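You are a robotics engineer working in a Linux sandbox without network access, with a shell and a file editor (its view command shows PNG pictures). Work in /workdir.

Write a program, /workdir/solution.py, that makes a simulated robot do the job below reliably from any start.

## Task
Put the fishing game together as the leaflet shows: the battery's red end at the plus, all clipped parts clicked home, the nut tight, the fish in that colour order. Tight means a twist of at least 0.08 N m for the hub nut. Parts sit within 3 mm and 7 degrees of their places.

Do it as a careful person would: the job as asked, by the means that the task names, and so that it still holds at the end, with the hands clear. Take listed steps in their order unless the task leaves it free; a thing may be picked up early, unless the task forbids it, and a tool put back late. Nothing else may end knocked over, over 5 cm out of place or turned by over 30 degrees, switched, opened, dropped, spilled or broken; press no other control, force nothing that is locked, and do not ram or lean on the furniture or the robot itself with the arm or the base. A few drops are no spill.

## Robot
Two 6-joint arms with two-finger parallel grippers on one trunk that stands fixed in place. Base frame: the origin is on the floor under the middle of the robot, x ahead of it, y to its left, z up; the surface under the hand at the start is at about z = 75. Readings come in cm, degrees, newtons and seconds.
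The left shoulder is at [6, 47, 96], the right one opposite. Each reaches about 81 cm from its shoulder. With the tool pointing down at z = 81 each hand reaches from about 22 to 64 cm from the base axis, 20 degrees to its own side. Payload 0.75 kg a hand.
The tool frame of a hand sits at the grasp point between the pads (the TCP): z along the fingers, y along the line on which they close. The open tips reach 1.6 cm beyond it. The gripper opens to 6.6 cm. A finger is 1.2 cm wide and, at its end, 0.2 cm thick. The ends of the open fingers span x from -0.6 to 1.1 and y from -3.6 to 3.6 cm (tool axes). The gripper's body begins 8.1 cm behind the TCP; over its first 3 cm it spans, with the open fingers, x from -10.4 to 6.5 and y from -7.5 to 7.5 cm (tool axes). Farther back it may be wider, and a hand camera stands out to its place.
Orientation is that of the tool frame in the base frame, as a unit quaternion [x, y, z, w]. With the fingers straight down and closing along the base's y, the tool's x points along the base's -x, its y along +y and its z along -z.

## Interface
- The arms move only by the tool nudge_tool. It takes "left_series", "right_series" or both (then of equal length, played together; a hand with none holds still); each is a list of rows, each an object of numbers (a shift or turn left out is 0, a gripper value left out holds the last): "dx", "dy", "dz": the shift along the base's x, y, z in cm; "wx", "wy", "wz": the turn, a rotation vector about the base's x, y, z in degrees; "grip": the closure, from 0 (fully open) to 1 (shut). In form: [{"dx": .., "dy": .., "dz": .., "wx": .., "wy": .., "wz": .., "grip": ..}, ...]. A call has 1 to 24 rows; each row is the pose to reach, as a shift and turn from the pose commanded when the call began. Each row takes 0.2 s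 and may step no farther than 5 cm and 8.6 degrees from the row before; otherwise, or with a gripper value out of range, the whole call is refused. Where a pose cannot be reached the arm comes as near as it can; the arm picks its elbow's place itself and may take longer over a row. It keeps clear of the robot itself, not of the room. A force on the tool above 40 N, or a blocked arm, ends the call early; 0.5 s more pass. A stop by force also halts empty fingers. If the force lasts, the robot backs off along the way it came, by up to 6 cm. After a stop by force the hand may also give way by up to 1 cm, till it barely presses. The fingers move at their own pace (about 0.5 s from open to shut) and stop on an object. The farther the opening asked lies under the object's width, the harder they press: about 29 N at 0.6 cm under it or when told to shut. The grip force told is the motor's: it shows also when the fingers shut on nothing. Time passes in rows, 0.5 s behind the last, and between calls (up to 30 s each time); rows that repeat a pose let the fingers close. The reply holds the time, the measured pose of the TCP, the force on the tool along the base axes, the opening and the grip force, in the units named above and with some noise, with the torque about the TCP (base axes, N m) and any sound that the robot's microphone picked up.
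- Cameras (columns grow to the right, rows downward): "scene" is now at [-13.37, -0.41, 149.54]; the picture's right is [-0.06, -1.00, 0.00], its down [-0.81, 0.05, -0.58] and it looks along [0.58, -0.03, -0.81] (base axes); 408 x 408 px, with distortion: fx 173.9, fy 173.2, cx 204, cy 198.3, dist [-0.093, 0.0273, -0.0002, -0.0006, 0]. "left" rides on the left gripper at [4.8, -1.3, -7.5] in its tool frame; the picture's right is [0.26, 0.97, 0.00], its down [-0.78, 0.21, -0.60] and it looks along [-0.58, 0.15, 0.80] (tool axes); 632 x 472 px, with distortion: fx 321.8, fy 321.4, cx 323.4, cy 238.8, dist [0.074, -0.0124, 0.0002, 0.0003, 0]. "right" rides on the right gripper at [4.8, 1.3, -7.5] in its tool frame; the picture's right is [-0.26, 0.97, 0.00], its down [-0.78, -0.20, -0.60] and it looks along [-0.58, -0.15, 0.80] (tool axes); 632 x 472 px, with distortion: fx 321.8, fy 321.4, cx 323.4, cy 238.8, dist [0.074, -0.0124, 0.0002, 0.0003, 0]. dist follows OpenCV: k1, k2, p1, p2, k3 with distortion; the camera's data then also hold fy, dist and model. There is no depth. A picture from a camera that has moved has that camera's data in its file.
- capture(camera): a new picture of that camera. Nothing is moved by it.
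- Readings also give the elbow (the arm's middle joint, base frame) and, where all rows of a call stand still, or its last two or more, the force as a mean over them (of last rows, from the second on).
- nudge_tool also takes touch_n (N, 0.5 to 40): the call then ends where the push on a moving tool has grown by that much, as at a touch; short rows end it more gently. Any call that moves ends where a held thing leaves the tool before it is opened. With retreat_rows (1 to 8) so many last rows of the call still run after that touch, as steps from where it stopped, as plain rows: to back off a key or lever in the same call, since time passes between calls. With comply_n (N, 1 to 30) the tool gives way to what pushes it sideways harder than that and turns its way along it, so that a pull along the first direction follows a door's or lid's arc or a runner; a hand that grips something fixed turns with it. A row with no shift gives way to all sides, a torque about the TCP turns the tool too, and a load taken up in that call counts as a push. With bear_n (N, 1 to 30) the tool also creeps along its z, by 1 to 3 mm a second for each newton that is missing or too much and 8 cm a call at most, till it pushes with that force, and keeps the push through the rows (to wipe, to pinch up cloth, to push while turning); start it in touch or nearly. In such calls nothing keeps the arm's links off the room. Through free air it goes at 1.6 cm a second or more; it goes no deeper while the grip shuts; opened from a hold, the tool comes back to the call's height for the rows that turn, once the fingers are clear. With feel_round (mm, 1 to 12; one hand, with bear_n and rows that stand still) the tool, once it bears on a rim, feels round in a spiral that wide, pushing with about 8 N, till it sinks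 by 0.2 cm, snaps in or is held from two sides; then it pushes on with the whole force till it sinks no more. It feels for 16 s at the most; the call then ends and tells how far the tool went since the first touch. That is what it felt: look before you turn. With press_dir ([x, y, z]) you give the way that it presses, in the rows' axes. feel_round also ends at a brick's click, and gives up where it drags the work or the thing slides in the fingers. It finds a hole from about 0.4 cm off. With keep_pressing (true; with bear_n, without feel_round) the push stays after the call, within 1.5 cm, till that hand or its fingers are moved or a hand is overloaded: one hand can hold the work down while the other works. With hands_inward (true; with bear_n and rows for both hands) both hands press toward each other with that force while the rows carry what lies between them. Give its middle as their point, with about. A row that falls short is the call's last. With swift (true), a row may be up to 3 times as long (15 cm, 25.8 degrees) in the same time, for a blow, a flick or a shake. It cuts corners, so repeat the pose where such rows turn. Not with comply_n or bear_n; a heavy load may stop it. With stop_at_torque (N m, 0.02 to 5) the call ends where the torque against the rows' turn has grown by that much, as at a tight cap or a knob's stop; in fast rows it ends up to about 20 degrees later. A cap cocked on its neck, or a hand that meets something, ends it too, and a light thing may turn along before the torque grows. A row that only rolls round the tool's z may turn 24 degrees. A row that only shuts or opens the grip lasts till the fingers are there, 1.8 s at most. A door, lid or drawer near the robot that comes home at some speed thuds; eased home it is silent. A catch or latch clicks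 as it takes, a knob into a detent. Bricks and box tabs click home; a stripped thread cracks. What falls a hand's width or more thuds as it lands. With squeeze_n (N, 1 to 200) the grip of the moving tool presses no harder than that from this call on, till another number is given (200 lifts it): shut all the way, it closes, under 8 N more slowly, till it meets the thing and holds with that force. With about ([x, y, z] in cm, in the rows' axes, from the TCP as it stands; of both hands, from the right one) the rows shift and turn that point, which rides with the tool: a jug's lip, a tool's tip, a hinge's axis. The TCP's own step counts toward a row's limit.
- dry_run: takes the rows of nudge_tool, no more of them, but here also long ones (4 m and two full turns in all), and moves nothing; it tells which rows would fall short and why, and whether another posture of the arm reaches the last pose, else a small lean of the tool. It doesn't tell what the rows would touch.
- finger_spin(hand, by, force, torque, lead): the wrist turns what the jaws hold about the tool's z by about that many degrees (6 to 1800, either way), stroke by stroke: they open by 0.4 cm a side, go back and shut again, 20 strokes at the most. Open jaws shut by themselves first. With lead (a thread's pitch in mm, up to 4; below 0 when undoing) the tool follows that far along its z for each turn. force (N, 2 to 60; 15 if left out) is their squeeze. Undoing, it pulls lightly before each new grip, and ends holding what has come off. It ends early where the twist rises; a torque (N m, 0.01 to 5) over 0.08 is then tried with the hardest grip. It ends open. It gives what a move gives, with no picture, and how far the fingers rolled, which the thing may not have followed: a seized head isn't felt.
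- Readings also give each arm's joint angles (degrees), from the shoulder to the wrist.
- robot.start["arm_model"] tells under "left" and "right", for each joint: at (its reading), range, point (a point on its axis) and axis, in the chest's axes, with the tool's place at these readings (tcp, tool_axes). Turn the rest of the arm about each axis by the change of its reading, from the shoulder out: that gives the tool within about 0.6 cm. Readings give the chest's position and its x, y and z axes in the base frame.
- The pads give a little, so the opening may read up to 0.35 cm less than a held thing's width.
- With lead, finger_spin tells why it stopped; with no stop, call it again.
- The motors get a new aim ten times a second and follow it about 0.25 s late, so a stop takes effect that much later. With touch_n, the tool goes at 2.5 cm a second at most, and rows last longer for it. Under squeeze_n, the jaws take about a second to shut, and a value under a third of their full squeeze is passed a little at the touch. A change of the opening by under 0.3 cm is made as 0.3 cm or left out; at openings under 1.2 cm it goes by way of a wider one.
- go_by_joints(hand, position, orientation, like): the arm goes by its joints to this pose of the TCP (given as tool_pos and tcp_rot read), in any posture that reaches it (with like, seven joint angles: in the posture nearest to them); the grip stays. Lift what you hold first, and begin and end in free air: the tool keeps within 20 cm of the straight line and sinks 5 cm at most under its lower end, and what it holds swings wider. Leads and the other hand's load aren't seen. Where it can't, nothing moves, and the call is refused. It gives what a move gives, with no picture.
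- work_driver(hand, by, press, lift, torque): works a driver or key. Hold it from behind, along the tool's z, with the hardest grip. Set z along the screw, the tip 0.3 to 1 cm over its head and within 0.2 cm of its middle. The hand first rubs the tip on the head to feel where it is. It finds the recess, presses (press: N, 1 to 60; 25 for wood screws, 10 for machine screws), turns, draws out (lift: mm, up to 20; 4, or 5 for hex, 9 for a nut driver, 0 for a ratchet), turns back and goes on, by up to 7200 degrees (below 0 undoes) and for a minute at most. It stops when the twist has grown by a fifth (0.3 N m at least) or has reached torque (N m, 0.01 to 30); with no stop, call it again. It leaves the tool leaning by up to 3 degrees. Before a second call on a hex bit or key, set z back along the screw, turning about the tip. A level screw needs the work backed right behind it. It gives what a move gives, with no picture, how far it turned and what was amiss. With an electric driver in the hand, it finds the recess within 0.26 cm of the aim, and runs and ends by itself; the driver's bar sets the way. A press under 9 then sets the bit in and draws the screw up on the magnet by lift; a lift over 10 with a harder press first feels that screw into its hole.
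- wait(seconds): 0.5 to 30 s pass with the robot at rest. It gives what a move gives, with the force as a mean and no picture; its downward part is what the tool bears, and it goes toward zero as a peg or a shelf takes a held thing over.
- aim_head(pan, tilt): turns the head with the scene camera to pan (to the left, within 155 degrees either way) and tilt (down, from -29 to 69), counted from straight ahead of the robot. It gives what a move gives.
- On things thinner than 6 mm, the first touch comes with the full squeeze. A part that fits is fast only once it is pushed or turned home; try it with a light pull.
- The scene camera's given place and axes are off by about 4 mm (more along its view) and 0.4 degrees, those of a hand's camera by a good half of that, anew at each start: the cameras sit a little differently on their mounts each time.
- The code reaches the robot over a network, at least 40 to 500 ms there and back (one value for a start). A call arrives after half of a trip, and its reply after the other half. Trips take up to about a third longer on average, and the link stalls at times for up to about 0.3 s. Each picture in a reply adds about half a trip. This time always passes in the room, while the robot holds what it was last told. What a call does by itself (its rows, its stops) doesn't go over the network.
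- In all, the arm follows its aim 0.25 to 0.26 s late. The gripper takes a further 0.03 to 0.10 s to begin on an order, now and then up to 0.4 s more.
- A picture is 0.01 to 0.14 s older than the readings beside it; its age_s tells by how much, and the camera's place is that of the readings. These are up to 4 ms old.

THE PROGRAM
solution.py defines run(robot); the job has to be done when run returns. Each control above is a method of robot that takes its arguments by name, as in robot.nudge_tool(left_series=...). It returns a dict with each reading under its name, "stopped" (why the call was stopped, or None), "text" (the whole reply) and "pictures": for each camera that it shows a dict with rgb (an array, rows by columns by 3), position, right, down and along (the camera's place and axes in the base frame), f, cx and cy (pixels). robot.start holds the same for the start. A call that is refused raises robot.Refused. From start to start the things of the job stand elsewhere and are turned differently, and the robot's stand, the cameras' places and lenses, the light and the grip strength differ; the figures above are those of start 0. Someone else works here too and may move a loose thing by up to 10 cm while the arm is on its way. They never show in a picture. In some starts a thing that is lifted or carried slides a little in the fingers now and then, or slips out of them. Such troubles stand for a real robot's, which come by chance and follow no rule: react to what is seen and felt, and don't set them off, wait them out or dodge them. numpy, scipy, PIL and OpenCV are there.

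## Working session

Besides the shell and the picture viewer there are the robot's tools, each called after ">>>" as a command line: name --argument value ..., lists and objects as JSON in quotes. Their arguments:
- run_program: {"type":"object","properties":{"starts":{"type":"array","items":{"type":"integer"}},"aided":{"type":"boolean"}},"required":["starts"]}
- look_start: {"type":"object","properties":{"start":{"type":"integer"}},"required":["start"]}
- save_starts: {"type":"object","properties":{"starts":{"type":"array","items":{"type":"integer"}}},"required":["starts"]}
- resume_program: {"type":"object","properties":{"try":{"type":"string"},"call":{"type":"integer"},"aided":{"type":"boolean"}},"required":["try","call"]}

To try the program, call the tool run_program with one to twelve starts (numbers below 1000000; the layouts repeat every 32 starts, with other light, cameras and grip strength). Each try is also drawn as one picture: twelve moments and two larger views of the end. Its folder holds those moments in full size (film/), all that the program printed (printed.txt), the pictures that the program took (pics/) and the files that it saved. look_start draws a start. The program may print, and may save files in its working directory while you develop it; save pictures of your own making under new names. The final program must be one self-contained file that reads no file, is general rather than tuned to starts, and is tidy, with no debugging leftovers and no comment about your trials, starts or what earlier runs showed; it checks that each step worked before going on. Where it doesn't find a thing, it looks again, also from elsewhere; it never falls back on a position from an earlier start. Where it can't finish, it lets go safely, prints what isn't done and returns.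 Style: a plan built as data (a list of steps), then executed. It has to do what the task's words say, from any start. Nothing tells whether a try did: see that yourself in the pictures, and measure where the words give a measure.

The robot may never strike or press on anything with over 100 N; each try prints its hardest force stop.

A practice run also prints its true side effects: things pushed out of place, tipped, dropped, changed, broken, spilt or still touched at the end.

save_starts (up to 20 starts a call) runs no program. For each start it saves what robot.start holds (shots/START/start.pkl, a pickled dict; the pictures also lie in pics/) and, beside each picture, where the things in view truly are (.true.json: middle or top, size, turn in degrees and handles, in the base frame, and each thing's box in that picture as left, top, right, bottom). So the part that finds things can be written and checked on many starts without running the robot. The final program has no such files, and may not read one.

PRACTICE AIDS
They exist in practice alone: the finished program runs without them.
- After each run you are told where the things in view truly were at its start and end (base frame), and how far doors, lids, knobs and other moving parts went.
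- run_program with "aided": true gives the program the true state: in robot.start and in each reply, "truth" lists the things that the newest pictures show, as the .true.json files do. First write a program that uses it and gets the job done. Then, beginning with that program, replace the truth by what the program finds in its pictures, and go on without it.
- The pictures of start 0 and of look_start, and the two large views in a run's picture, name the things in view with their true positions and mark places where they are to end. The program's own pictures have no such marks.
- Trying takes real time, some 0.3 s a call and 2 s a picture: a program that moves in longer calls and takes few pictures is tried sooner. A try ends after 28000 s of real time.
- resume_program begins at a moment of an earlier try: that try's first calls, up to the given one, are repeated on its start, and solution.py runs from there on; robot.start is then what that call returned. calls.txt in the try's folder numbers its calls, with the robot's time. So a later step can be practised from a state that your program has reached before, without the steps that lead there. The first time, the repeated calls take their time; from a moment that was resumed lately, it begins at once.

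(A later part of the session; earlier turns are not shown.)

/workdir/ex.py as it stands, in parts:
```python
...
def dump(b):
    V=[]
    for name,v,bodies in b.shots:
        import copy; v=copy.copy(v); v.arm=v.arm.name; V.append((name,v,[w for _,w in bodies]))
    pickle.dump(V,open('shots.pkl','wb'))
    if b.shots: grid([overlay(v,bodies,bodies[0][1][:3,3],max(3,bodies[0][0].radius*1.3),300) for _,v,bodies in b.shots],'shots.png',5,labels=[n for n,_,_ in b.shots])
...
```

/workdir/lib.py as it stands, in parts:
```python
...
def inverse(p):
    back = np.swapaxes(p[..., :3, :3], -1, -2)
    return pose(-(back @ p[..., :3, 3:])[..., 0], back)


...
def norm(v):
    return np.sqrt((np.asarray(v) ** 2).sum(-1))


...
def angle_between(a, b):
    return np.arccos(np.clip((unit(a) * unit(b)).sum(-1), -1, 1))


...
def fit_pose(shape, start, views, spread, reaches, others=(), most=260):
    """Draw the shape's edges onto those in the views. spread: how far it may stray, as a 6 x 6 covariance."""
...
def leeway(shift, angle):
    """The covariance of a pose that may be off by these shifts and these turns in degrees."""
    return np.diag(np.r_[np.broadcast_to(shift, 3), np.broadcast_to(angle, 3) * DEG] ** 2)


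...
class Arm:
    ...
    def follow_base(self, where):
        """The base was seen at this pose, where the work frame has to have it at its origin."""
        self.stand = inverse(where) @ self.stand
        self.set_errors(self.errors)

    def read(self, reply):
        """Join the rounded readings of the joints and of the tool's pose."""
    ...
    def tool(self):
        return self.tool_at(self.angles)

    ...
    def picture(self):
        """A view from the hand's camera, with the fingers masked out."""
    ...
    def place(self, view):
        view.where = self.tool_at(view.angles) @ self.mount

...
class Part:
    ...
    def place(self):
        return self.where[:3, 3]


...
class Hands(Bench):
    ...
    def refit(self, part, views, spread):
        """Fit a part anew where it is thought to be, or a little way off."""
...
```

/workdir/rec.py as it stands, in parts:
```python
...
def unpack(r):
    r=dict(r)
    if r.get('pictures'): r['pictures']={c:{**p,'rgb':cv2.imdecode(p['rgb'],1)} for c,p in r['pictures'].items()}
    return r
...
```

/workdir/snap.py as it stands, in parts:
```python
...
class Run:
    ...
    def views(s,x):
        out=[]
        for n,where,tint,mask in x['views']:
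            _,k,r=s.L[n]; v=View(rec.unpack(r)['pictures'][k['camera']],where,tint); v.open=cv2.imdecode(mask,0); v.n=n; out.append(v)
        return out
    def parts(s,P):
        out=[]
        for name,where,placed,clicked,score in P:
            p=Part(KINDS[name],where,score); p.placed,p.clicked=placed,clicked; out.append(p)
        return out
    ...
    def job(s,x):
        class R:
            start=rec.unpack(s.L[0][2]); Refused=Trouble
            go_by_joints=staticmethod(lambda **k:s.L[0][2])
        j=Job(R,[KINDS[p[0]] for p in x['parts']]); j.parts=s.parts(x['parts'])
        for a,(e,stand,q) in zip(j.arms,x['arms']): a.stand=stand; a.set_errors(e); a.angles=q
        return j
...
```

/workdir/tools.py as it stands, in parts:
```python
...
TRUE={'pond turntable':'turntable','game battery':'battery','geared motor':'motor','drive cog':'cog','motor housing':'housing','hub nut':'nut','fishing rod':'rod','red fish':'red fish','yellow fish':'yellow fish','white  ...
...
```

View /workdir/v/tmp.png

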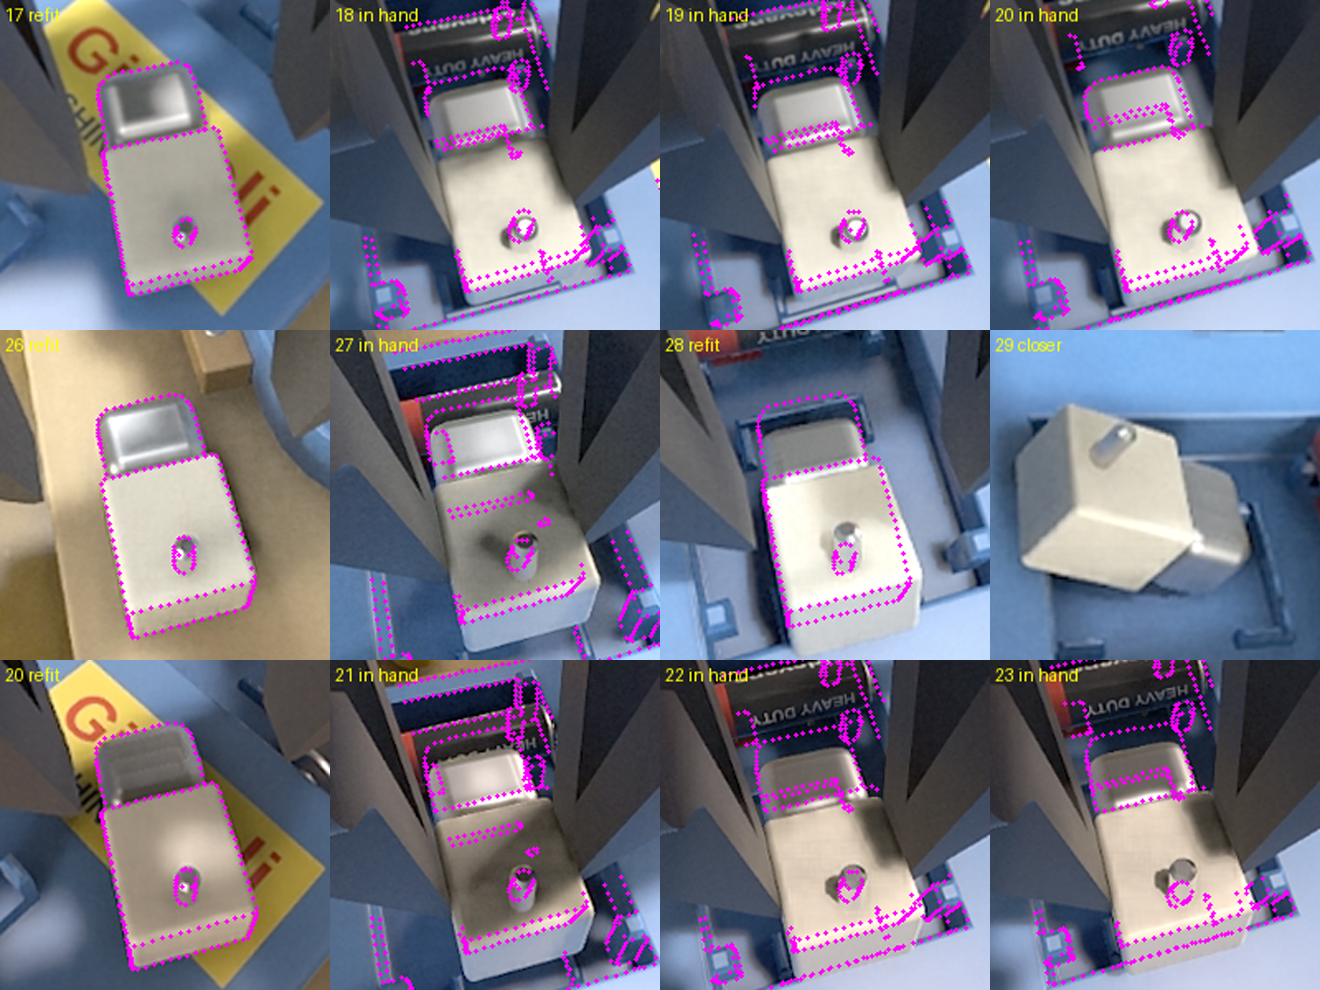

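```bash
cd /workdir && cat > ih.py <<'EOF'
"""ih.py : collect the in-hand pictures of recorded runs -> v/IH_<run>.pkl (list of carries)"""
from snap import *
import glob
def collect(name):
    R=Run(name); L=R.L; out=[]; fetch=None; job=None
    for x in R.S:
        if x['tag']=='fetch': job=R.job(x)
        if x['tag']!='refit' or job is None or len(x['views'])!=1: continue
        n0=x['views'][0][0]; h=L[n0][1]['camera']; g=None
        for n in range(n0+1,min(n0+14,len(L))):
            if L[n][0]=='capture': break
            if L[n][1].get('squeeze_n')==200 and h+'_series' in L[n][1]: g=n
        if g is None or L[g][2][h+'_width']<.5: continue
        arm=[a for a in job.arms if a.name==h][0]; job.parts=R.parts(x['parts']); part=job.parts[x['part']]; v0=R.views(x)[0]; arm.tint=v0.tint
        def pic(n):
            arm.read(L[n-1][2] if 'left_width' in L[n-1][2] else L[n-2][2])
            class Rb: capture=staticmethod(lambda **k:rec.unpack(L[n][2]))
            arm.robot=Rb; return arm.picture()
        v=pic(n0); arm.follow_base(v.where@inverse(v0.where))
        try: job.refit(part,[v0],*x['args'])
        except Trouble: continue
        arm.read(L[g][2]); held=inverse(arm.tool)@part.where; seq=[]
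        for n in range(g+1,len(L)):
            c,k,r=L[n]
            if h+'_width' in r and (r[h+'_grasp_force']<3 or r[h+'_width']<.5): break
            if c=='capture' and k['camera']==h:
                v=pic(n); tool=arm.tool; place=(tool@held)[:3,3]
                base=fit_pose(FIXTURE,np.eye(4),[v],leeway([.15,.15,.01],[.02,.02,.3]),(12,6,3),[o.body for o in job.parts if norm(o.place[:2])<16 and o is not part]+[(part.kind.shape,tool@held)],500)
                if base.score>.35 and norm(place[:2])<14: arm.follow_base(base.where); arm.place(v)
                T=[t for t in r.get('truth') or [] if TRUE.get(t['name'])==part.kind.name]; B=[t for t in r.get('truth') or [] if t['name']=='game base']
                o=np.r_[B[0]['centre'][:2],75] if B else x['o']
                T=[(np.array(t['centre'])-o,t['tilt'],t['yaw']) for t in T]
                if not T: continue
                t=min(T,key=lambda t:norm(t[0]-place))
                v.image=cv2.imencode('.png',v.image)[1]; v.open=cv2.imencode('.png',v.open)[1]; v.arm=None
                seq.append(dict(n=n,view=v,tool=arm.tool,true=t,base=bool(B)))
        if seq: out.append(dict(run=name,kind=part.kind.name,held=held,width=L[g][2][h+'_width'],seq=seq,others=[(p.kind.name,p.where) for p in job.parts if p is not part]))
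    pickle.dump(out,open(f'v/IH_{name}.pkl','wb')); return out
def load(pre=''):
    for f in sorted(glob.glob(f'v/IH_{pre}*.pkl')):
        for c in pickle.load(open(f,'rb')): yield c
def view(s):
    import copy
    v=copy.copy(s['view']); v.image=cv2.imdecode(v.image,1); v.open=cv2.imdecode(v.open,0); return v
if __name__=='__main__':
    lib.LOG=open('/dev/null','w')
    for pre in sys.argv[1:]:
        for d in sorted(glob.glob(f'runs/{pre}*')):
            t=time.time(); o=collect(os.path.basename(d)); print(d,len(o),sum(len(c['seq']) for c in o),round(time.time()-t),flush=True)
EOF
(python3 ih.py 036 033 > /tmp/a.txt 2>&1 &) ; python3 ih.py 035 034 2>&1 | tail -22; sleep 5; cat /tmp/a.txt; df -h /workdir | tail -1
```

```text
runs/035_start66 24 24 5
runs/035_start69 22 23 5
runs/035_start72 24 24 5
runs/035_start77 24 25 6
runs/035_start78 21 22 5
runs/035_start80 21 23 5
runs/035_start82 20 25 5
runs/035_start83 21 21 5
runs/035_start84 20 21 5
runs/035_start85 22 24 5
runs/034_start11 21 22 5
runs/034_start12 18 19 4
runs/034_start13 23 24 6
runs/034_start14 23 30 6
runs/034_start15 20 25 5
runs/034_start17 23 25 5
runs/034_start19 22 24 5
runs/034_start21 23 33 6
runs/034_start6 21 28 6
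runs/034_start9 21 21 5
runs/036_start100 23 23 5
runs/036_start103 23 23 5
runs/036_start106 19 19 5
runs/036_start108 18 19 4
runs/036_start111 20 24 5
runs/036_start115 21 22 5
runs/036_start117 23 25 6
runs/036_start72 23 26 6
runs/036_start98 24 24 5
runs/036_start99 4 6 2
runs/033_start1 22 23 5
runs/033_start10 19 20 4
runs/033_start3 21 23 5
runs/033_start32 22 22 5
runs/033_start37 22 22 5
runs/033_start4 23 24 5
runs/033_start50 19 20 5
runs/033_start7 24 33 7
/dev/vda        252G  9.8G   72G  13% /
```

```bash
cd /workdir && cat > t48.py <<'EOF'
"""t48.py [kind..] : errors of the in-hand fits; FITS = candidates"""
from ih import *
import collections,multiprocessing as mp
def old(kind,tool,held,v,others):
    axes=np.kron(np.eye(2),tool[:3,:3]); S=((leeway([.15,.04,.06],[2,5,2]),(16,8,4,3)),(leeway([.4,.06,.5],[4,20,4]),(30,16,8,4,3)))
    firm,slid=(fit_pose(kind.shape,tool@held,[v],axes@sp@axes.T,re,others) for sp,re in S)
    return (slid if slid.score>firm.score+.06 else firm),(firm.score,slid.score)
def tilt(kind,w):
    a=angle_between(w[:3,2],Z)/DEG
    return abs(90-a) if kind.name in('battery','rod') else a
def one(a):
    c,f=a; kind=KINDS[c['kind']]; held=c['held']; out=[]
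    for k,s in enumerate(c['seq']):
        v=view(s); prior=s['tool']@held; others=FIXED+[(KINDS[n].shape,w) for n,w in c['others'] if norm(w[:3,3]-prior[:3,3])<14]
        fit,sc=f(kind,s['tool'],held,v,others); held=inverse(s['tool'])@fit.where; t=s['true']
        tl=min(abs(tilt(kind,fit.where)-t[1]),abs(180-tilt(kind,fit.where)-t[1])); tp=min(abs(tilt(kind,prior)-t[1]),abs(180-tilt(kind,prior)-t[1]))
        out.append((c['kind'].split()[-1],c['run'],s['n'],k,(fit.where[:3,3]-t[0]),tl,(prior[:3,3]-t[0]),tp,np.round(sc,2),s['base'],fit.where[:3,3],fit.score))
    return out
def test(f,kinds,show=.3,pre=''):
    C=[c for c in load(pre) if not kinds or c['kind'].split()[-1] in kinds]
    with mp.Pool(2) as p: O=[o for l in p.map(one,[(c,f) for c in C]) for o in l]
    for kind in dict.fromkeys(o[0] for o in O):
        K=[o for o in O if o[0]==kind]; e=np.array([norm(o[4]) for o in K]); xy=np.array([norm(o[4][:2]) for o in K]); ep=np.array([norm(o[6]) for o in K if o[3]==0]); tl=np.array([o[5] for o in K])
        print(kind,len(K),'err',np.percentile(e,[50,90,100]).round(2),'xy',np.percentile(xy,[50,90,100]).round(2),'tilt',np.percentile(tl,[50,90,100]).round(1),'first prior',np.percentile(ep,[50,90,100]).round(2),'score',np.percentile([o[11] for o in K],[0,10,50]).round(2))
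        for o in K:
            if norm(o[4])>show or o[5]>6: print('   ',o[1],o[2],o[3],'err',o[4].round(2),round(o[5]),'prior',o[6].round(2),round(o[7]),o[8],'at',o[10].round(0),'' if o[9] else 'nobase')
    return O
if __name__=='__main__': test(old,sys.argv[1:])
EOF
time python3 t48.py
```

```text
battery 65 err [0.11 0.21 0.35] xy [0.08 0.16 0.25] tilt [ 7.  28.5 33.6] first prior [0.14 0.25 0.34] score [0.32 0.44 0.5 ]
    033_start10 126 0 err [ 0.03  0.01 -0.04] 16 prior [ 0.13  0.02 -0.04] 16 [0.47 0.43] at [ -0. -11.   5.] nobase
    033_start3 113 0 err [0.   0.06 0.19] 27 prior [ 0.25  0.02 -0.05] 29 [0.43 0.52] at [ -0. -11.   5.] 
    033_start32 110 0 err [ 0.24  0.08 -0.17] 3 prior [0.1  0.1  0.22] 1 [0.44 0.53] at [-6.  4.  6.] nobase
    033_start37 111 0 err [ 0.03  0.02 -0.03] 20 prior [-0.    0.03 -0.1 ] 21 [0.43 0.44] at [ -0. -11.   5.] nobase
    033_start4 113 0 err [-0.07  0.04  0.16] 10 prior [ 0.06  0.19 -0.27] 11 [0.26 0.52] at [ -0. -11.   5.] 
    033_start50 110 0 err [0.11 0.01 0.15] 25 prior [-0.01  0.06 -0.12] 24 [0.41 0.48] at [ -0. -11.   5.] nobase
    033_start7 132 0 err [-0.02  0.07  0.1 ] 14 prior [-0.03  0.06 -0.01] 14 [0.45 0.49] at [  0. -11.   5.] nobase
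    034_start11 118 0 err [ 0.08 -0.02 -0.12] 7 prior [ 0.    0.03 -0.18] 7 [0.46 0.48] at [  0. -11.   5.] 
    034_start12 195 0 err [ 0.03 -0.    0.02] 7 prior [0.01 0.01 0.01] 8 [0.48 0.45] at [  0. -11.   5.] nobase
    034_start19 103 0 err [ 0.   -0.01 -0.  ] 19 prior [-0.06  0.06 -0.12] 19 [0.5  0.56] at [-13.   2.   5.] nobase
    034_start19 119 0 err [ 0.07 -0.04  0.02] 30 prior [ 0.09  0.01 -0.03] 30 [0.45 0.47] at [ -0. -11.   5.] nobase
    034_start21 110 0 err [ 0.14 -0.   -0.01] 11 prior [ 0.13  0.05 -0.05] 11 [0.5  0.51] at [  0. -11.   5.] nobase
    034_start6 134 0 err [-0.    0.01  0.  ] 32 prior [ 0.09  0.03 -0.05] 34 [0.6 0.6] at [ -0. -11.   5.] nobase
    035_start66 122 0 err [-0.03  0.17 -0.12] 9 prior [-0.02  0.08 -0.12] 9 [0.57 0.58] at [-6.  4.  6.] 
    035_start66 142 0 err [0.07 0.05 0.01] 16 prior [-0.01  0.08 -0.06] 16 [0.46 0.38] at [  0. -11.   5.] 
    035_start69 112 0 err [ 0.01 -0.04 -0.04] 28 prior [ 0.02 -0.02 -0.12] 29 [0.44 0.45] at [ -0. -11.   5.] nobase
    035_start72 106 0 err [ 0.04 -0.01 -0.01] 34 prior [ 0.01 -0.03 -0.05] 34 [0.66 0.67] at [ -0. -11.   5.] nobase
    035_start78 114 0 err [ 0.06  0.05 -0.07] 14 prior [ 0.04  0.14 -0.15] 14 [0.49 0.53] at [  0. -11.   5.] nobase
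    035_start80 117 0 err [ 0.09 -0.01 -0.04] 10 prior [ 0.22 -0.03 -0.04] 11 [0.52 0.36] at [ -0. -11.   5.] nobase
    035_start82 96 0 err [ 0.04  0.05 -0.01] 26 prior [ 0.02  0.13 -0.1 ] 26 [0.45 0.5 ] at [ -0. -11.   5.] nobase
    035_start83 123 0 err [-0.01  0.05  0.04] 30 prior [ 0.13  0.12 -0.12] 33 [0.46 0.53] at [ -0. -11.   5.] nobase
    035_start84 107 0 err [-0.05  0.06  0.1 ] 28 prior [ 0.14  0.13 -0.17] 29 [0.42 0.54] at [ -0. -11.   5.] nobase
    035_start85 110 0 err [ 0.12 -0.1  -0.2 ] 11 prior [ 0.01 -0.21 -0.03] 16 [0.41 0.49] at [  0. -11.   5.] nobase
    036_start100 96 0 err [-0.02 -0.05  0.03] 10 prior [-0.02 -0.03 -0.04] 11 [0.52 0.54] at [-6. -3.  6.] 
    036_start103 135 0 err [0.05 0.07 0.12] 31 prior [ 0.06  0.21 -0.01] 32 [0.38 0.41] at [ -0. -11.   5.] 
    036_start106 95 0 err [-0.18  0.06  0.1 ] 9 prior [-0.06  0.13  0.07] 4 [0.47 0.55] at [-6.  4.  7.] nobase
    036_start106 112 0 err [ 0.    0.03 -0.04] 8 prior [-0.05  0.11 -0.07] 9 [0.46 0.46] at [  0. -11.   5.] nobase
    036_start108 156 0 err [ 0.22 -0.1  -0.25] 2 prior [ 0.1  -0.25 -0.07] 4 [0.29 0.52] at [  0. -11.   5.] nobase
    036_start111 117 0 err [ 0.14 -0.08 -0.13] 20 prior [ 0.18 -0.16 -0.09] 22 [0.46 0.39] at [  0. -11.   5.] nobase
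    036_start115 103 0 err [-0.05  0.    0.02] 15 prior [-0.12  0.02 -0.08] 15 [0.54 0.57] at [-13.   2.   5.] nobase
    036_start115 119 0 err [ 0.11  0.02 -0.07] 30 prior [ 0.07  0.04 -0.11] 31 [0.41 0.41] at [  0. -11.   5.] nobase
    036_start72 104 0 err [ 0.02 -0.03  0.05] 29 prior [ 0.01 -0.06  0.03] 29 [0.73 0.73] at [ -0. -11.   5.] nobase
    036_start98 110 0 err [ 0.    0.14 -0.16] 7 prior [ 0.01  0.08 -0.19] 7 [0.53 0.56] at [-6.  4.  6.] nobase
    036_start98 126 0 err [ 0.15  0.06 -0.07] 9 prior [ 0.02  0.1  -0.18] 10 [0.5  0.56] at [  0. -11.   5.] nobase
    036_start99 113 0 err [ 0.15  0.03 -0.06] 12 prior [ 0.13  0.02 -0.09] 12 [0.44 0.43] at [ -0. -11.   5.] nobase
motor 98 err [0.11 0.3  1.12] xy [0.08 0.23 1.03] tilt [ 1.5  5.6 16.8] first prior [0.14 0.25 0.4 ] score [0.24 0.39 0.47]
    033_start1 204 0 err [-0.06 -0.05 -0.13] 8 prior [-0.07  0.1  -0.08] 0 [0.48 0.37] at [-0. -7.  5.] 
    033_start3 147 0 err [-0.07 -0.14 -0.45] 7 prior [-0.02  0.1  -0.04] 2 [0.46 0.52] at [ 0. -7.  5.] 
    034_start13 145 0 err [ 0.11  1.03 -0.44] 11 prior [0.21 0.13 0.11] 0 [0.21 0.39] at [ 1. -1.  6.] nobase
    035_start85 161 0 err [-0.05 -0.38 -0.12] 9 prior [0.04 0.06 0.07] 1 [0.37 0.45] at [-0. -7.  5.] nobase
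    035_start85 173 1 err [-0.06 -0.26 -0.26] 5 prior [-0.1  -0.38 -0.23] 11 [0.37 0.34] at [-0. -7.  5.] nobase
    035_start85 185 2 err [-0.02 -0.22 -0.39] 17 prior [-0.03 -0.21 -0.31] 18 [0.41 0.44] at [-0. -7.  5.] nobase
    036_start117 165 0 err [-0.   -0.48 -0.29] 11 prior [ 0.01  0.04 -0.03] 0 [0.4  0.48] at [-0. -7.  5.] nobase
    036_start117 178 1 err [-0.1  -0.4  -0.44] 12 prior [-0.11 -0.39 -0.38] 13 [0.41 0.38] at [-0. -7.  5.] nobase
    036_start117 189 2 err [-0.12 -0.44 -0.46] 13 prior [-0.1  -0.43 -0.41] 13 [0.43 0.37] at [-0. -7.  5.] nobase
    036_start99 159 1 err [ 0.01 -0.16 -0.4 ] 1 prior [ 0.05 -0.24 -0.05] 3 [0.4  0.47] at [-0. -7.  5.] 
    036_start99 169 2 err [-0.07 -0.3  -0.77] 4 prior [-0.02 -0.13 -0.42] 1 [0.43 0.51] at [-0. -7.  4.] 
cog 46 err [0.11 0.28 0.56] xy [0.09 0.17 0.47] tilt [0.7 2.6 8.2] first prior [0.15 0.37 0.57] score [0.19 0.3  0.42]
    033_start7 179 0 err [-0.18 -0.44 -0.08] 1 prior [-0.16 -0.49 -0.1 ] 1 [0.46 0.43] at [-1. -6.  7.] nobase
    034_start21 311 0 err [-0.31  0.3   0.36] 3 prior [-0.43  0.38 -0.  ] 0 [0.1  0.25] at [-0. -6.  8.] nobase
    035_start80 175 0 err [-0.25  0.25  0.36] 8 prior [-0.31  0.2  -0.1 ] 1 [0.14 0.25] at [-1. -6.  8.] nobase
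housing 38 err [0.08 0.13 0.48] xy [0.06 0.11 0.48] tilt [0.3 0.6 0.7] first prior [0.16 0.26 0.55] score [0.52 0.6  0.71]
    033_start7 199 0 err [-0.27 -0.4   0.06] 0 prior [-0.26 -0.49  0.01] 1 [0.72 0.72] at [ 0. -9.  7.] nobase
turntable 49 err [0.09 0.52 0.59] xy [0.08 0.52 0.59] tilt [0.3 0.4 0.6] first prior [0.11 0.22 0.66] score [0.62 0.66 0.72]
    033_start7 241 0 err [-0.26 -0.33  0.01] 0 prior [-0.21 -0.44  0.02] 0 [0.72 0.72] at [ 0.  4. 11.] nobase
    033_start7 249 1 err [-0.21 -0.32 -0.06] 0 prior [-0.19 -0.4  -0.1 ] 3 [0.74 0.73] at [ 0.  4. 11.] nobase
    033_start7 258 2 err [-0.11 -0.36  0.02] 0 prior [-0.1  -0.39  0.01] 1 [0.72 0.72] at [-0.  4. 11.] nobase
    033_start7 270 3 err [-0.11 -0.33  0.01] 0 prior [-0.11 -0.37  0.01] 2 [0.75 0.75] at [ 2. 23.  5.] nobase
    033_start7 366 0 err [-0.2  -0.47  0.03] 0 prior [-0.26 -0.61  0.02] 0 [0.74 0.75] at [-0.  4. 11.] nobase
    033_start7 374 1 err [-0.27 -0.51 -0.02] 0 prior [-0.25 -0.53 -0.03] 1 [0.76 0.76] at [-0.  4. 11.] nobase
    033_start7 382 2 err [-0.28 -0.45 -0.04] 0 prior [-0.25 -0.46 -0.05] 1 [0.75 0.75] at [-0.  4. 11.] nobase
    033_start7 394 3 err [-0.14 -0.44 -0.  ] 0 prior [-0.08 -0.43 -0.03] 1 [0.67 0.66] at [ 3. 23.  5.] nobase
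    033_start7 419 0 err [-0.24 -0.46 -0.06] 0 prior [-0.26 -0.38 -0.05] 0 [0.71 0.72] at [-0.  4. 11.] nobase
    033_start7 427 1 err [-0.31 -0.49 -0.06] 0 prior [-0.27 -0.51 -0.09] 2 [0.72 0.72] at [-0.  4. 10.] nobase
    033_start7 435 2 err [-0.34 -0.48 -0.04] 0 prior [-0.33 -0.48 -0.05] 1 [0.72 0.72] at [-0.  4. 10.] nobase
nut 40 err [0.08 0.14 0.46] xy [0.07 0.12 0.46] tilt [0.6 1.7 8.8] first prior [0.13 0.25 0.56] score [0.42 0.53 0.63]
    033_start32 280 0 err [-0.09  0.18 -0.24] 9 prior [ 0.1  -0.   -0.03] 1 [0.46 0.53] at [ 0.  4. 10.] nobase
    033_start7 455 0 err [-0.28 -0.36 -0.07] 2 prior [-0.42 -0.38 -0.05] 2 [0.66 0.66] at [-0.  4. 10.] nobase
fish 467 err [0.1  0.19 0.73] xy [0.08 0.16 0.64] tilt [ 0.4  2.  12.7] first prior [0.15 0.27 0.73] score [0.35 0.44 0.55]
    033_start50 564 0 err [-0.1   0.63 -0.36] 13 prior [0.05 0.2  0.2 ] 4 [0.39 0.46] at [-6.  3.  8.] nobase
    033_start7 701 0 err [-0.27 -0.38  0.04] 0 prior [-0.25 -0.52  0.04] 0 [0.63 0.64] at [-0. -2.  9.] nobase
    033_start7 709 1 err [-0.3  -0.29  0.04] 0 prior [-0.28 -0.29  0.02] 0 [0.64 0.65] at [-0. -2.  8.] nobase
    033_start7 732 0 err [-0.28 -0.25  0.03] 1 prior [-0.34 -0.25  0.03] 0 [0.52 0.52] at [ 4. -0.  9.] nobase
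    033_start7 756 0 err [-0.31 -0.25  0.1 ] 0 prior [-0.34 -0.23  0.06] 1 [0.56 0.55] at [-6. -5.  8.] nobase
    033_start7 772 0 err [-0.3  -0.36  0.03] 2 prior [-0.48 -0.37 -0.4 ] 2 [0.25 0.36] at [6. 2. 9.] nobase
    033_start7 792 0 err [-0.27 -0.3   0.15] 1 prior [-0.28 -0.16  0.12] 0 [0.63 0.63] at [-13.  -3.   6.] nobase
    033_start7 838 0 err [-0.24 -0.34  0.12] 0 prior [-0.2  -0.37  0.11] 0 [0.43 0.4 ] at [-13.  -3.   6.] nobase
    033_start7 859 0 err [-0.18 -0.33 -0.  ] 0 prior [ 0.05 -0.31 -0.01] 2 [0.35 0.53] at [2. 9. 9.] nobase
    033_start7 879 0 err [-0.31 -0.4   0.14] 0 prior [-0.3  -0.4   0.15] 1 [0.66 0.63] at [-13.   4.   6.] nobase
    033_start7 895 0 err [-0.24 -0.31  0.11] 0 prior [-0.22 -0.32  0.04] 0 [0.5  0.47] at [-2. 10.  9.] nobase
    033_start7 916 0 err [-0.18 -0.31  0.06] 1 prior [-0.29 -0.36 -0.09] 1 [0.64 0.65] at [-5.  7.  9.] nobase
    033_start7 935 0 err [-0.2  -0.23  0.1 ] 1 prior [-0.19 -0.37  0.09] 1 [0.46 0.47] at [ -6. -17.   5.] nobase
    033_start7 952 0 err [-0.25 -0.35  0.08] 0 prior [-0.29 -0.36 -0.03] 1 [0.56 0.59] at [-6.  3.  9.] nobase
    033_start7 972 0 err [-0.24 -0.39  0.09] 0 prior [-0.2  -0.4   0.08] 0 [0.71 0.71] at [-4. -1.  9.] nobase
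    034_start12 517 0 err [ 0.43  0.04 -0.36] 6 prior [ 0.07 -0.1   0.09] 1 [0.37 0.5 ] at [ 4. -1.  8.] nobase
    034_start12 525 1 err [ 0.32  0.05 -0.43] 3 prior [ 0.41  0.06 -0.46] 6 [0.42 0.48] at [ 4. -1.  8.] nobase
    034_start6 706 3 err [ 0.11 -0.36 -0.15] 8 prior [ 0.13 -0.24 -0.09] 5 [0.43 0.46] at [-6. -5.  8.] nobase
    035_start80 598 0 err [ 0.23  0.1  -0.19] 5 prior [-0.02  0.18 -0.35] 0 [0.32 0.39] at [ 2. 10.  9.] nobase
    035_start80 606 1 err [ 0.28  0.17 -0.19] 6 prior [ 0.28  0.18 -0.18] 6 [0.4 0.4] at [ 2. 10.  8.] nobase
    036_start111 453 0 err [ 0.38 -0.09 -0.21] 6 prior [0.04 0.03 0.09] 1 [0.42 0.49] at [6. 3. 8.] nobase
    036_start111 462 1 err [ 0.38 -0.2  -0.2 ] 1 prior [ 0.38 -0.18 -0.18] 1 [0.54 0.53] at [6. 2. 8.] nobase
    036_start111 470 2 err [ 0.35 -0.17 -0.33] 7 prior [ 0.35 -0.17 -0.31] 7 [0.52 0.48] at [6. 2. 9.] nobase
    036_start111 478 3 err [ 0.4  -0.16 -0.35] 7 prior [ 0.39 -0.16 -0.33] 7 [0.52 0.48] at [6. 3. 9.] nobase
    036_start111 490 4 err [ 0.31 -0.13 -0.29] 7 prior [ 0.31 -0.15 -0.31] 7 [0.45 0.46] at [-6. -5.  8.] nobase
rod 78 err [ 0.24 30.95 31.33] xy [ 0.11 30.69 31.04] tilt [ 3.4 21.3 30.9] first prior [ 0.21 30.92 31.28] score [0.4  0.51 0.61]
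    033_start1 751 0 err [ 0.03 -0.03 -0.03] 14 prior [ 0.12  0.04 -0.01] 14 [0.64 0.63] at [ 9. -1.  6.] nobase
    033_start1 770 0 err [-18.82   0.1    2.03] 11 prior [-18.84   0.1    2.04] 13 [0.47 0.49] at [-10.  -1.   7.] nobase
    033_start10 604 0 err [ 0.08  0.04 -0.39] 4 prior [0.11 0.04 0.03] 1 [0.57 0.7 ] at [ 9. -1.  6.] nobase
    033_start10 623 0 err [-18.54  -0.16   1.41] 4 prior [-18.53  -0.21   1.81] 0 [0.51 0.64] at [-9. -1.  6.] nobase
    033_start3 766 0 err [ 0.13 -0.02 -0.05] 22 prior [ 0.19 -0.04 -0.06] 22 [0.64 0.65] at [ 9. -1.  7.] 
    033_start32 679 0 err [-18.33   0.03   1.6 ] 2 prior [-18.39   0.1    1.89] 1 [0.54 0.63] at [-9. -1.  6.] nobase
    033_start37 653 0 err [ 0.04 -0.02 -0.08] 16 prior [ 0.01  0.03 -0.06] 16 [0.6 0.6] at [ 9. -1.  7.] 
    033_start4 743 0 err [ 0.06  0.08 -0.12] 14 prior [-0.05 -0.01 -0.13] 15 [0.73 0.74] at [ 9. -1.  6.] nobase
    033_start4 763 0 err [ 0.05  0.03 -0.34] 3 prior [ 0.03  0.1  -0.06] 1 [0.53 0.62] at [-10.  -1.   6.] nobase
    033_start50 617 0 err [ 0.09  0.07 -0.14] 8 prior [-0.04  0.13  0.02] 11 [0.45 0.53] at [ 9. -1.  6.] nobase
    033_start50 635 0 err [-18.59  -0.32   1.44] 7 prior [-18.68  -0.32   1.69] 10 [0.56 0.65] at [-9. -1.  6.] nobase
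    033_start7 991 0 err [-0.26 -0.35 -0.03] 23 prior [-0.2  -0.41 -0.04] 23 [0.64 0.64] at [ 9. -1.  6.] nobase
    033_start7 1010 0 err [-0.26 -0.27 -0.18] 2 prior [-0.33 -0.36  0.02] 2 [0.49 0.57] at [-9. -1.  7.] nobase
    034_start12 699 0 err [-18.34  -0.2    2.  ] 2 prior [-18.35  -0.17   2.02] 1 [0.54 0.58] at [-9. -1.  7.] nobase
    034_start13 709 0 err [18.89 23.9   3.99] 0 prior [18.79 23.91  3.98] 0 [0.58 0.57] at [ 9. -1.  6.] nobase
    034_start14 791 0 err [19.04 24.21  4.28] 1 prior [19.02 24.17  4.24] 0 [0.58 0.6 ] at [ 9. -1.  7.] nobase
    034_start14 826 0 err [18.99 23.85  3.93] 0 prior [18.92 23.97  3.99] 0 [0.58 0.63] at [ 9. -1.  6.] nobase
    034_start14 865 0 err [19.15 24.04  3.71] 4 prior [19.06 24.    4.17] 0 [0.57 0.65] at [ 9. -1.  6.] nobase
    034_start15 679 0 err [-18.6    0.15   1.91] 3 prior [-18.61   0.16   2.14] 0 [0.57 0.64] at [-9. -1.  7.] nobase
    034_start17 743 0 err [-0.07  0.04  0.17] 29 prior [-0.23  0.03  0.14] 29 [0.56 0.58] at [ 9. -1.  6.] 
    034_start19 813 0 err [18.97 24.58  4.23] 2 prior [18.98 24.51  4.24] 0 [0.57 0.56] at [ 9. -0.  7.] nobase
    034_start19 857 0 err [19.28 23.9   4.22] 0 prior [19.37 23.84  4.18] 0 [0.71 0.7 ] at [ 9. -1.  7.] nobase
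    034_start19 878 0 err [ 0.24  0.06 -0.25] 4 prior [0.22 0.07 0.04] 0 [0.48 0.57] at [-9. -1.  6.] nobase
    034_start21 796 0 err [ 0.05 -0.   -0.03] 15 prior [ 0.07  0.05 -0.03] 15 [0.62 0.62] at [ 9. -1.  7.] nobase
    034_start6 747 0 err [ 0.03 -0.17  0.02] 10 prior [-0.11  0.    0.03] 10 [0.51 0.53] at [ 9. -1.  7.] nobase
    034_start6 767 0 err [-18.51   0.22   1.87] 6 prior [-18.62   0.28   1.94] 9 [0.45 0.51] at [-9. -1.  6.] nobase
    034_start9 703 0 err [ 0.17  0.11 -0.11] 14 prior [0.12 0.07 0.24] 15 [0.47 0.55] at [ 9. -1.  6.] nobase
    034_start9 721 0 err [-0.02 -0.08  0.32] 1 prior [ 0.01 -0.08  0.41] 4 [0.47 0.5 ] at [-9. -1.  7.] nobase
    035_start66 786 0 err [0.09 0.   0.23] 13 prior [-0.05  0.01  0.65] 17 [0.53 0.6 ] at [ 9. -1.  6.] 
    035_start66 809 0 err [-18.61  -0.08   2.08] 14 prior [-18.69  -0.13   2.07] 15 [0.61 0.62] at [-9. -1.  7.] nobase
    035_start69 696 0 err [19.06 24.05  4.03] 2 prior [18.98 24.07  4.04] 0 [0.69 0.71] at [ 9. -1.  7.] nobase
    035_start72 717 0 err [-0.    0.05 -0.09] 31 prior [ 0.08 -0.07 -0.12] 31 [0.61 0.64] at [ 9. -1.  7.] nobase
    035_start72 735 0 err [-0.14  0.03  0.38] 6 prior [-0.17  0.03  0.96] 12 [0.41 0.51] at [-9. -1.  6.] nobase
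    035_start77 730 0 err [-0.02  0.03 -0.01] 21 prior [0.06 0.12 0.04] 22 [0.57 0.57] at [ 9. -1.  7.] nobase
    035_start77 753 0 err [-18.79  -0.07   1.71] 21 prior [-18.75  -0.15   1.75] 21 [0.54 0.5 ] at [-10.  -1.   6.] nobase
    035_start78 681 0 err [19.12 24.29  3.93] 1 prior [18.96 24.28  4.01] 0 [0.47 0.57] at [ 9. -1.  6.] nobase
    035_start80 714 0 err [18.96 24.37  4.13] 0 prior [18.97 24.36  4.13] 0 [0.72 0.72] at [ 9. -1.  7.] nobase
    035_start82 653 0 err [ 0.02  0.03 -0.12] 17 prior [-0.07  0.03  0.  ] 19 [0.53 0.6 ] at [ 9. -1.  6.] nobase
    035_start82 672 0 err [-18.47   0.18   1.57] 16 prior [-18.46   0.09   1.92] 20 [0.57 0.68] at [-9. -1.  6.] nobase
    035_start83 639 0 err [ 0.11 -0.01 -0.14] 13 prior [ 0.01  0.01 -0.02] 15 [0.66 0.72] at [ 9. -1.  6.] nobase
    035_start84 652 0 err [18.93 24.38  3.69] 4 prior [18.81 24.28  3.95] 0 [0.64 0.7 ] at [ 9. -1.  6.] nobase
    035_start85 708 0 err [ 0.02 -0.06 -0.02] 12 prior [-0.06 -0.09 -0.01] 15 [0.67 0.7 ] at [ 9. -1.  6.] 
    036_start100 748 0 err [ 0.04  0.01 -0.01] 23 prior [0.05 0.05 0.01] 24 [0.71 0.71] at [ 9. -1.  7.] 
    036_start103 770 0 err [-0.04 -0.12  0.02] 24 prior [-0.01 -0.08  0.03] 24 [0.72 0.72] at [ 9. -1.  7.] 
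    036_start106 636 0 err [-18.47  -0.08   2.24] 1 prior [-18.51  -0.08   2.23] 1 [0.63 0.68] at [-9. -1.  7.] nobase
    036_start108 649 0 err [-18.64  -0.05   1.77] 4 prior [-18.72  -0.22   1.96] 0 [0.44 0.51] at [-9. -1.  6.] nobase
    036_start111 670 0 err [-18.54   0.26   1.98] 2 prior [-18.54   0.17   2.02] 0 [0.52 0.57] at [-9. -1.  7.] nobase
    036_start115 694 0 err [18.95 24.36  4.24] 1 prior [18.92 24.32  4.27] 0 [0.61 0.62] at [ 9. -1.  7.] nobase
    036_start117 785 0 err [19.04 23.94  3.99] 0 prior [19.04 23.96  3.99] 0 [0.68 0.69] at [ 9. -1.  6.] nobase
    036_start72 735 0 err [ 0.09 -0.08 -0.11] 28 prior [-0.05 -0.17 -0.16] 31 [0.59 0.57] at [ 9. -1.  7.] 
    036_start98 807 0 err [ 0.03  0.01 -0.08] 17 prior [ 0.03  0.03 -0.09] 17 [0.74 0.76] at [ 9. -1.  7.] nobase
    036_start98 830 0 err [-18.48   0.26   2.17] 16 prior [-18.56   0.28   2.14] 16 [0.61 0.62] at [-9. -1.  7.] nobase
real	0m19.944s
user	0m37.081s
sys	0m0.784s
```

```bash
cd /workdir; ls; wc -l src/*.py
```

```text
__pycache__
al.py
an1.py
an2.py
an3.py
an4.py
ba.py
build.py
cache.py
calls.py
chain.py
dev.py
dev_run.py
e1.py
e2.py
e3.py
e4.py
ed.py
ex.py
final.py
fitk.py
ih.py
kba.py
kin.py
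lay.py
lib.py
meas.py
mont.py
nutlog.py
ortho.py
pics
rec.py
replay.py
runs
shots
sm.py
snap.py
solution.py
src
src_bak_034
src_bak_035
st1.py
start0
t1.py
t10.py
t11.py
t12.py
t13.py
t14.py
t15.py
t16.py
t17.py
t18.py
t19.py
t2.py
t20.py
t21.py
t22.py
t23.py
t24.py
t25.py
t26.py
t27.py
t28.py
t29.py
t3.py
t30.py
t31.py
t32.py
t33.py
t34.py
t35.py
t36.py
t37.py
t38.py
t39.py
t4.py
t40.py
t41.py
t42.py
t43.py
t44.py
t45.py
t46.py
t47.py
t48.py
t5.py
t6.py
t7.py
t8.py
t9.py
tools.py
v
vw.py
wrapper.py
   199 src/a_geometry.py
   146 src/b_shapes.py
   159 src/c_vision.py
   402 src/d_arm.py
   187 src/e_parts.py
   168 src/ef_finding.py
   177 src/f_bench.py
   537 src/g_job.py
  1975 total
```

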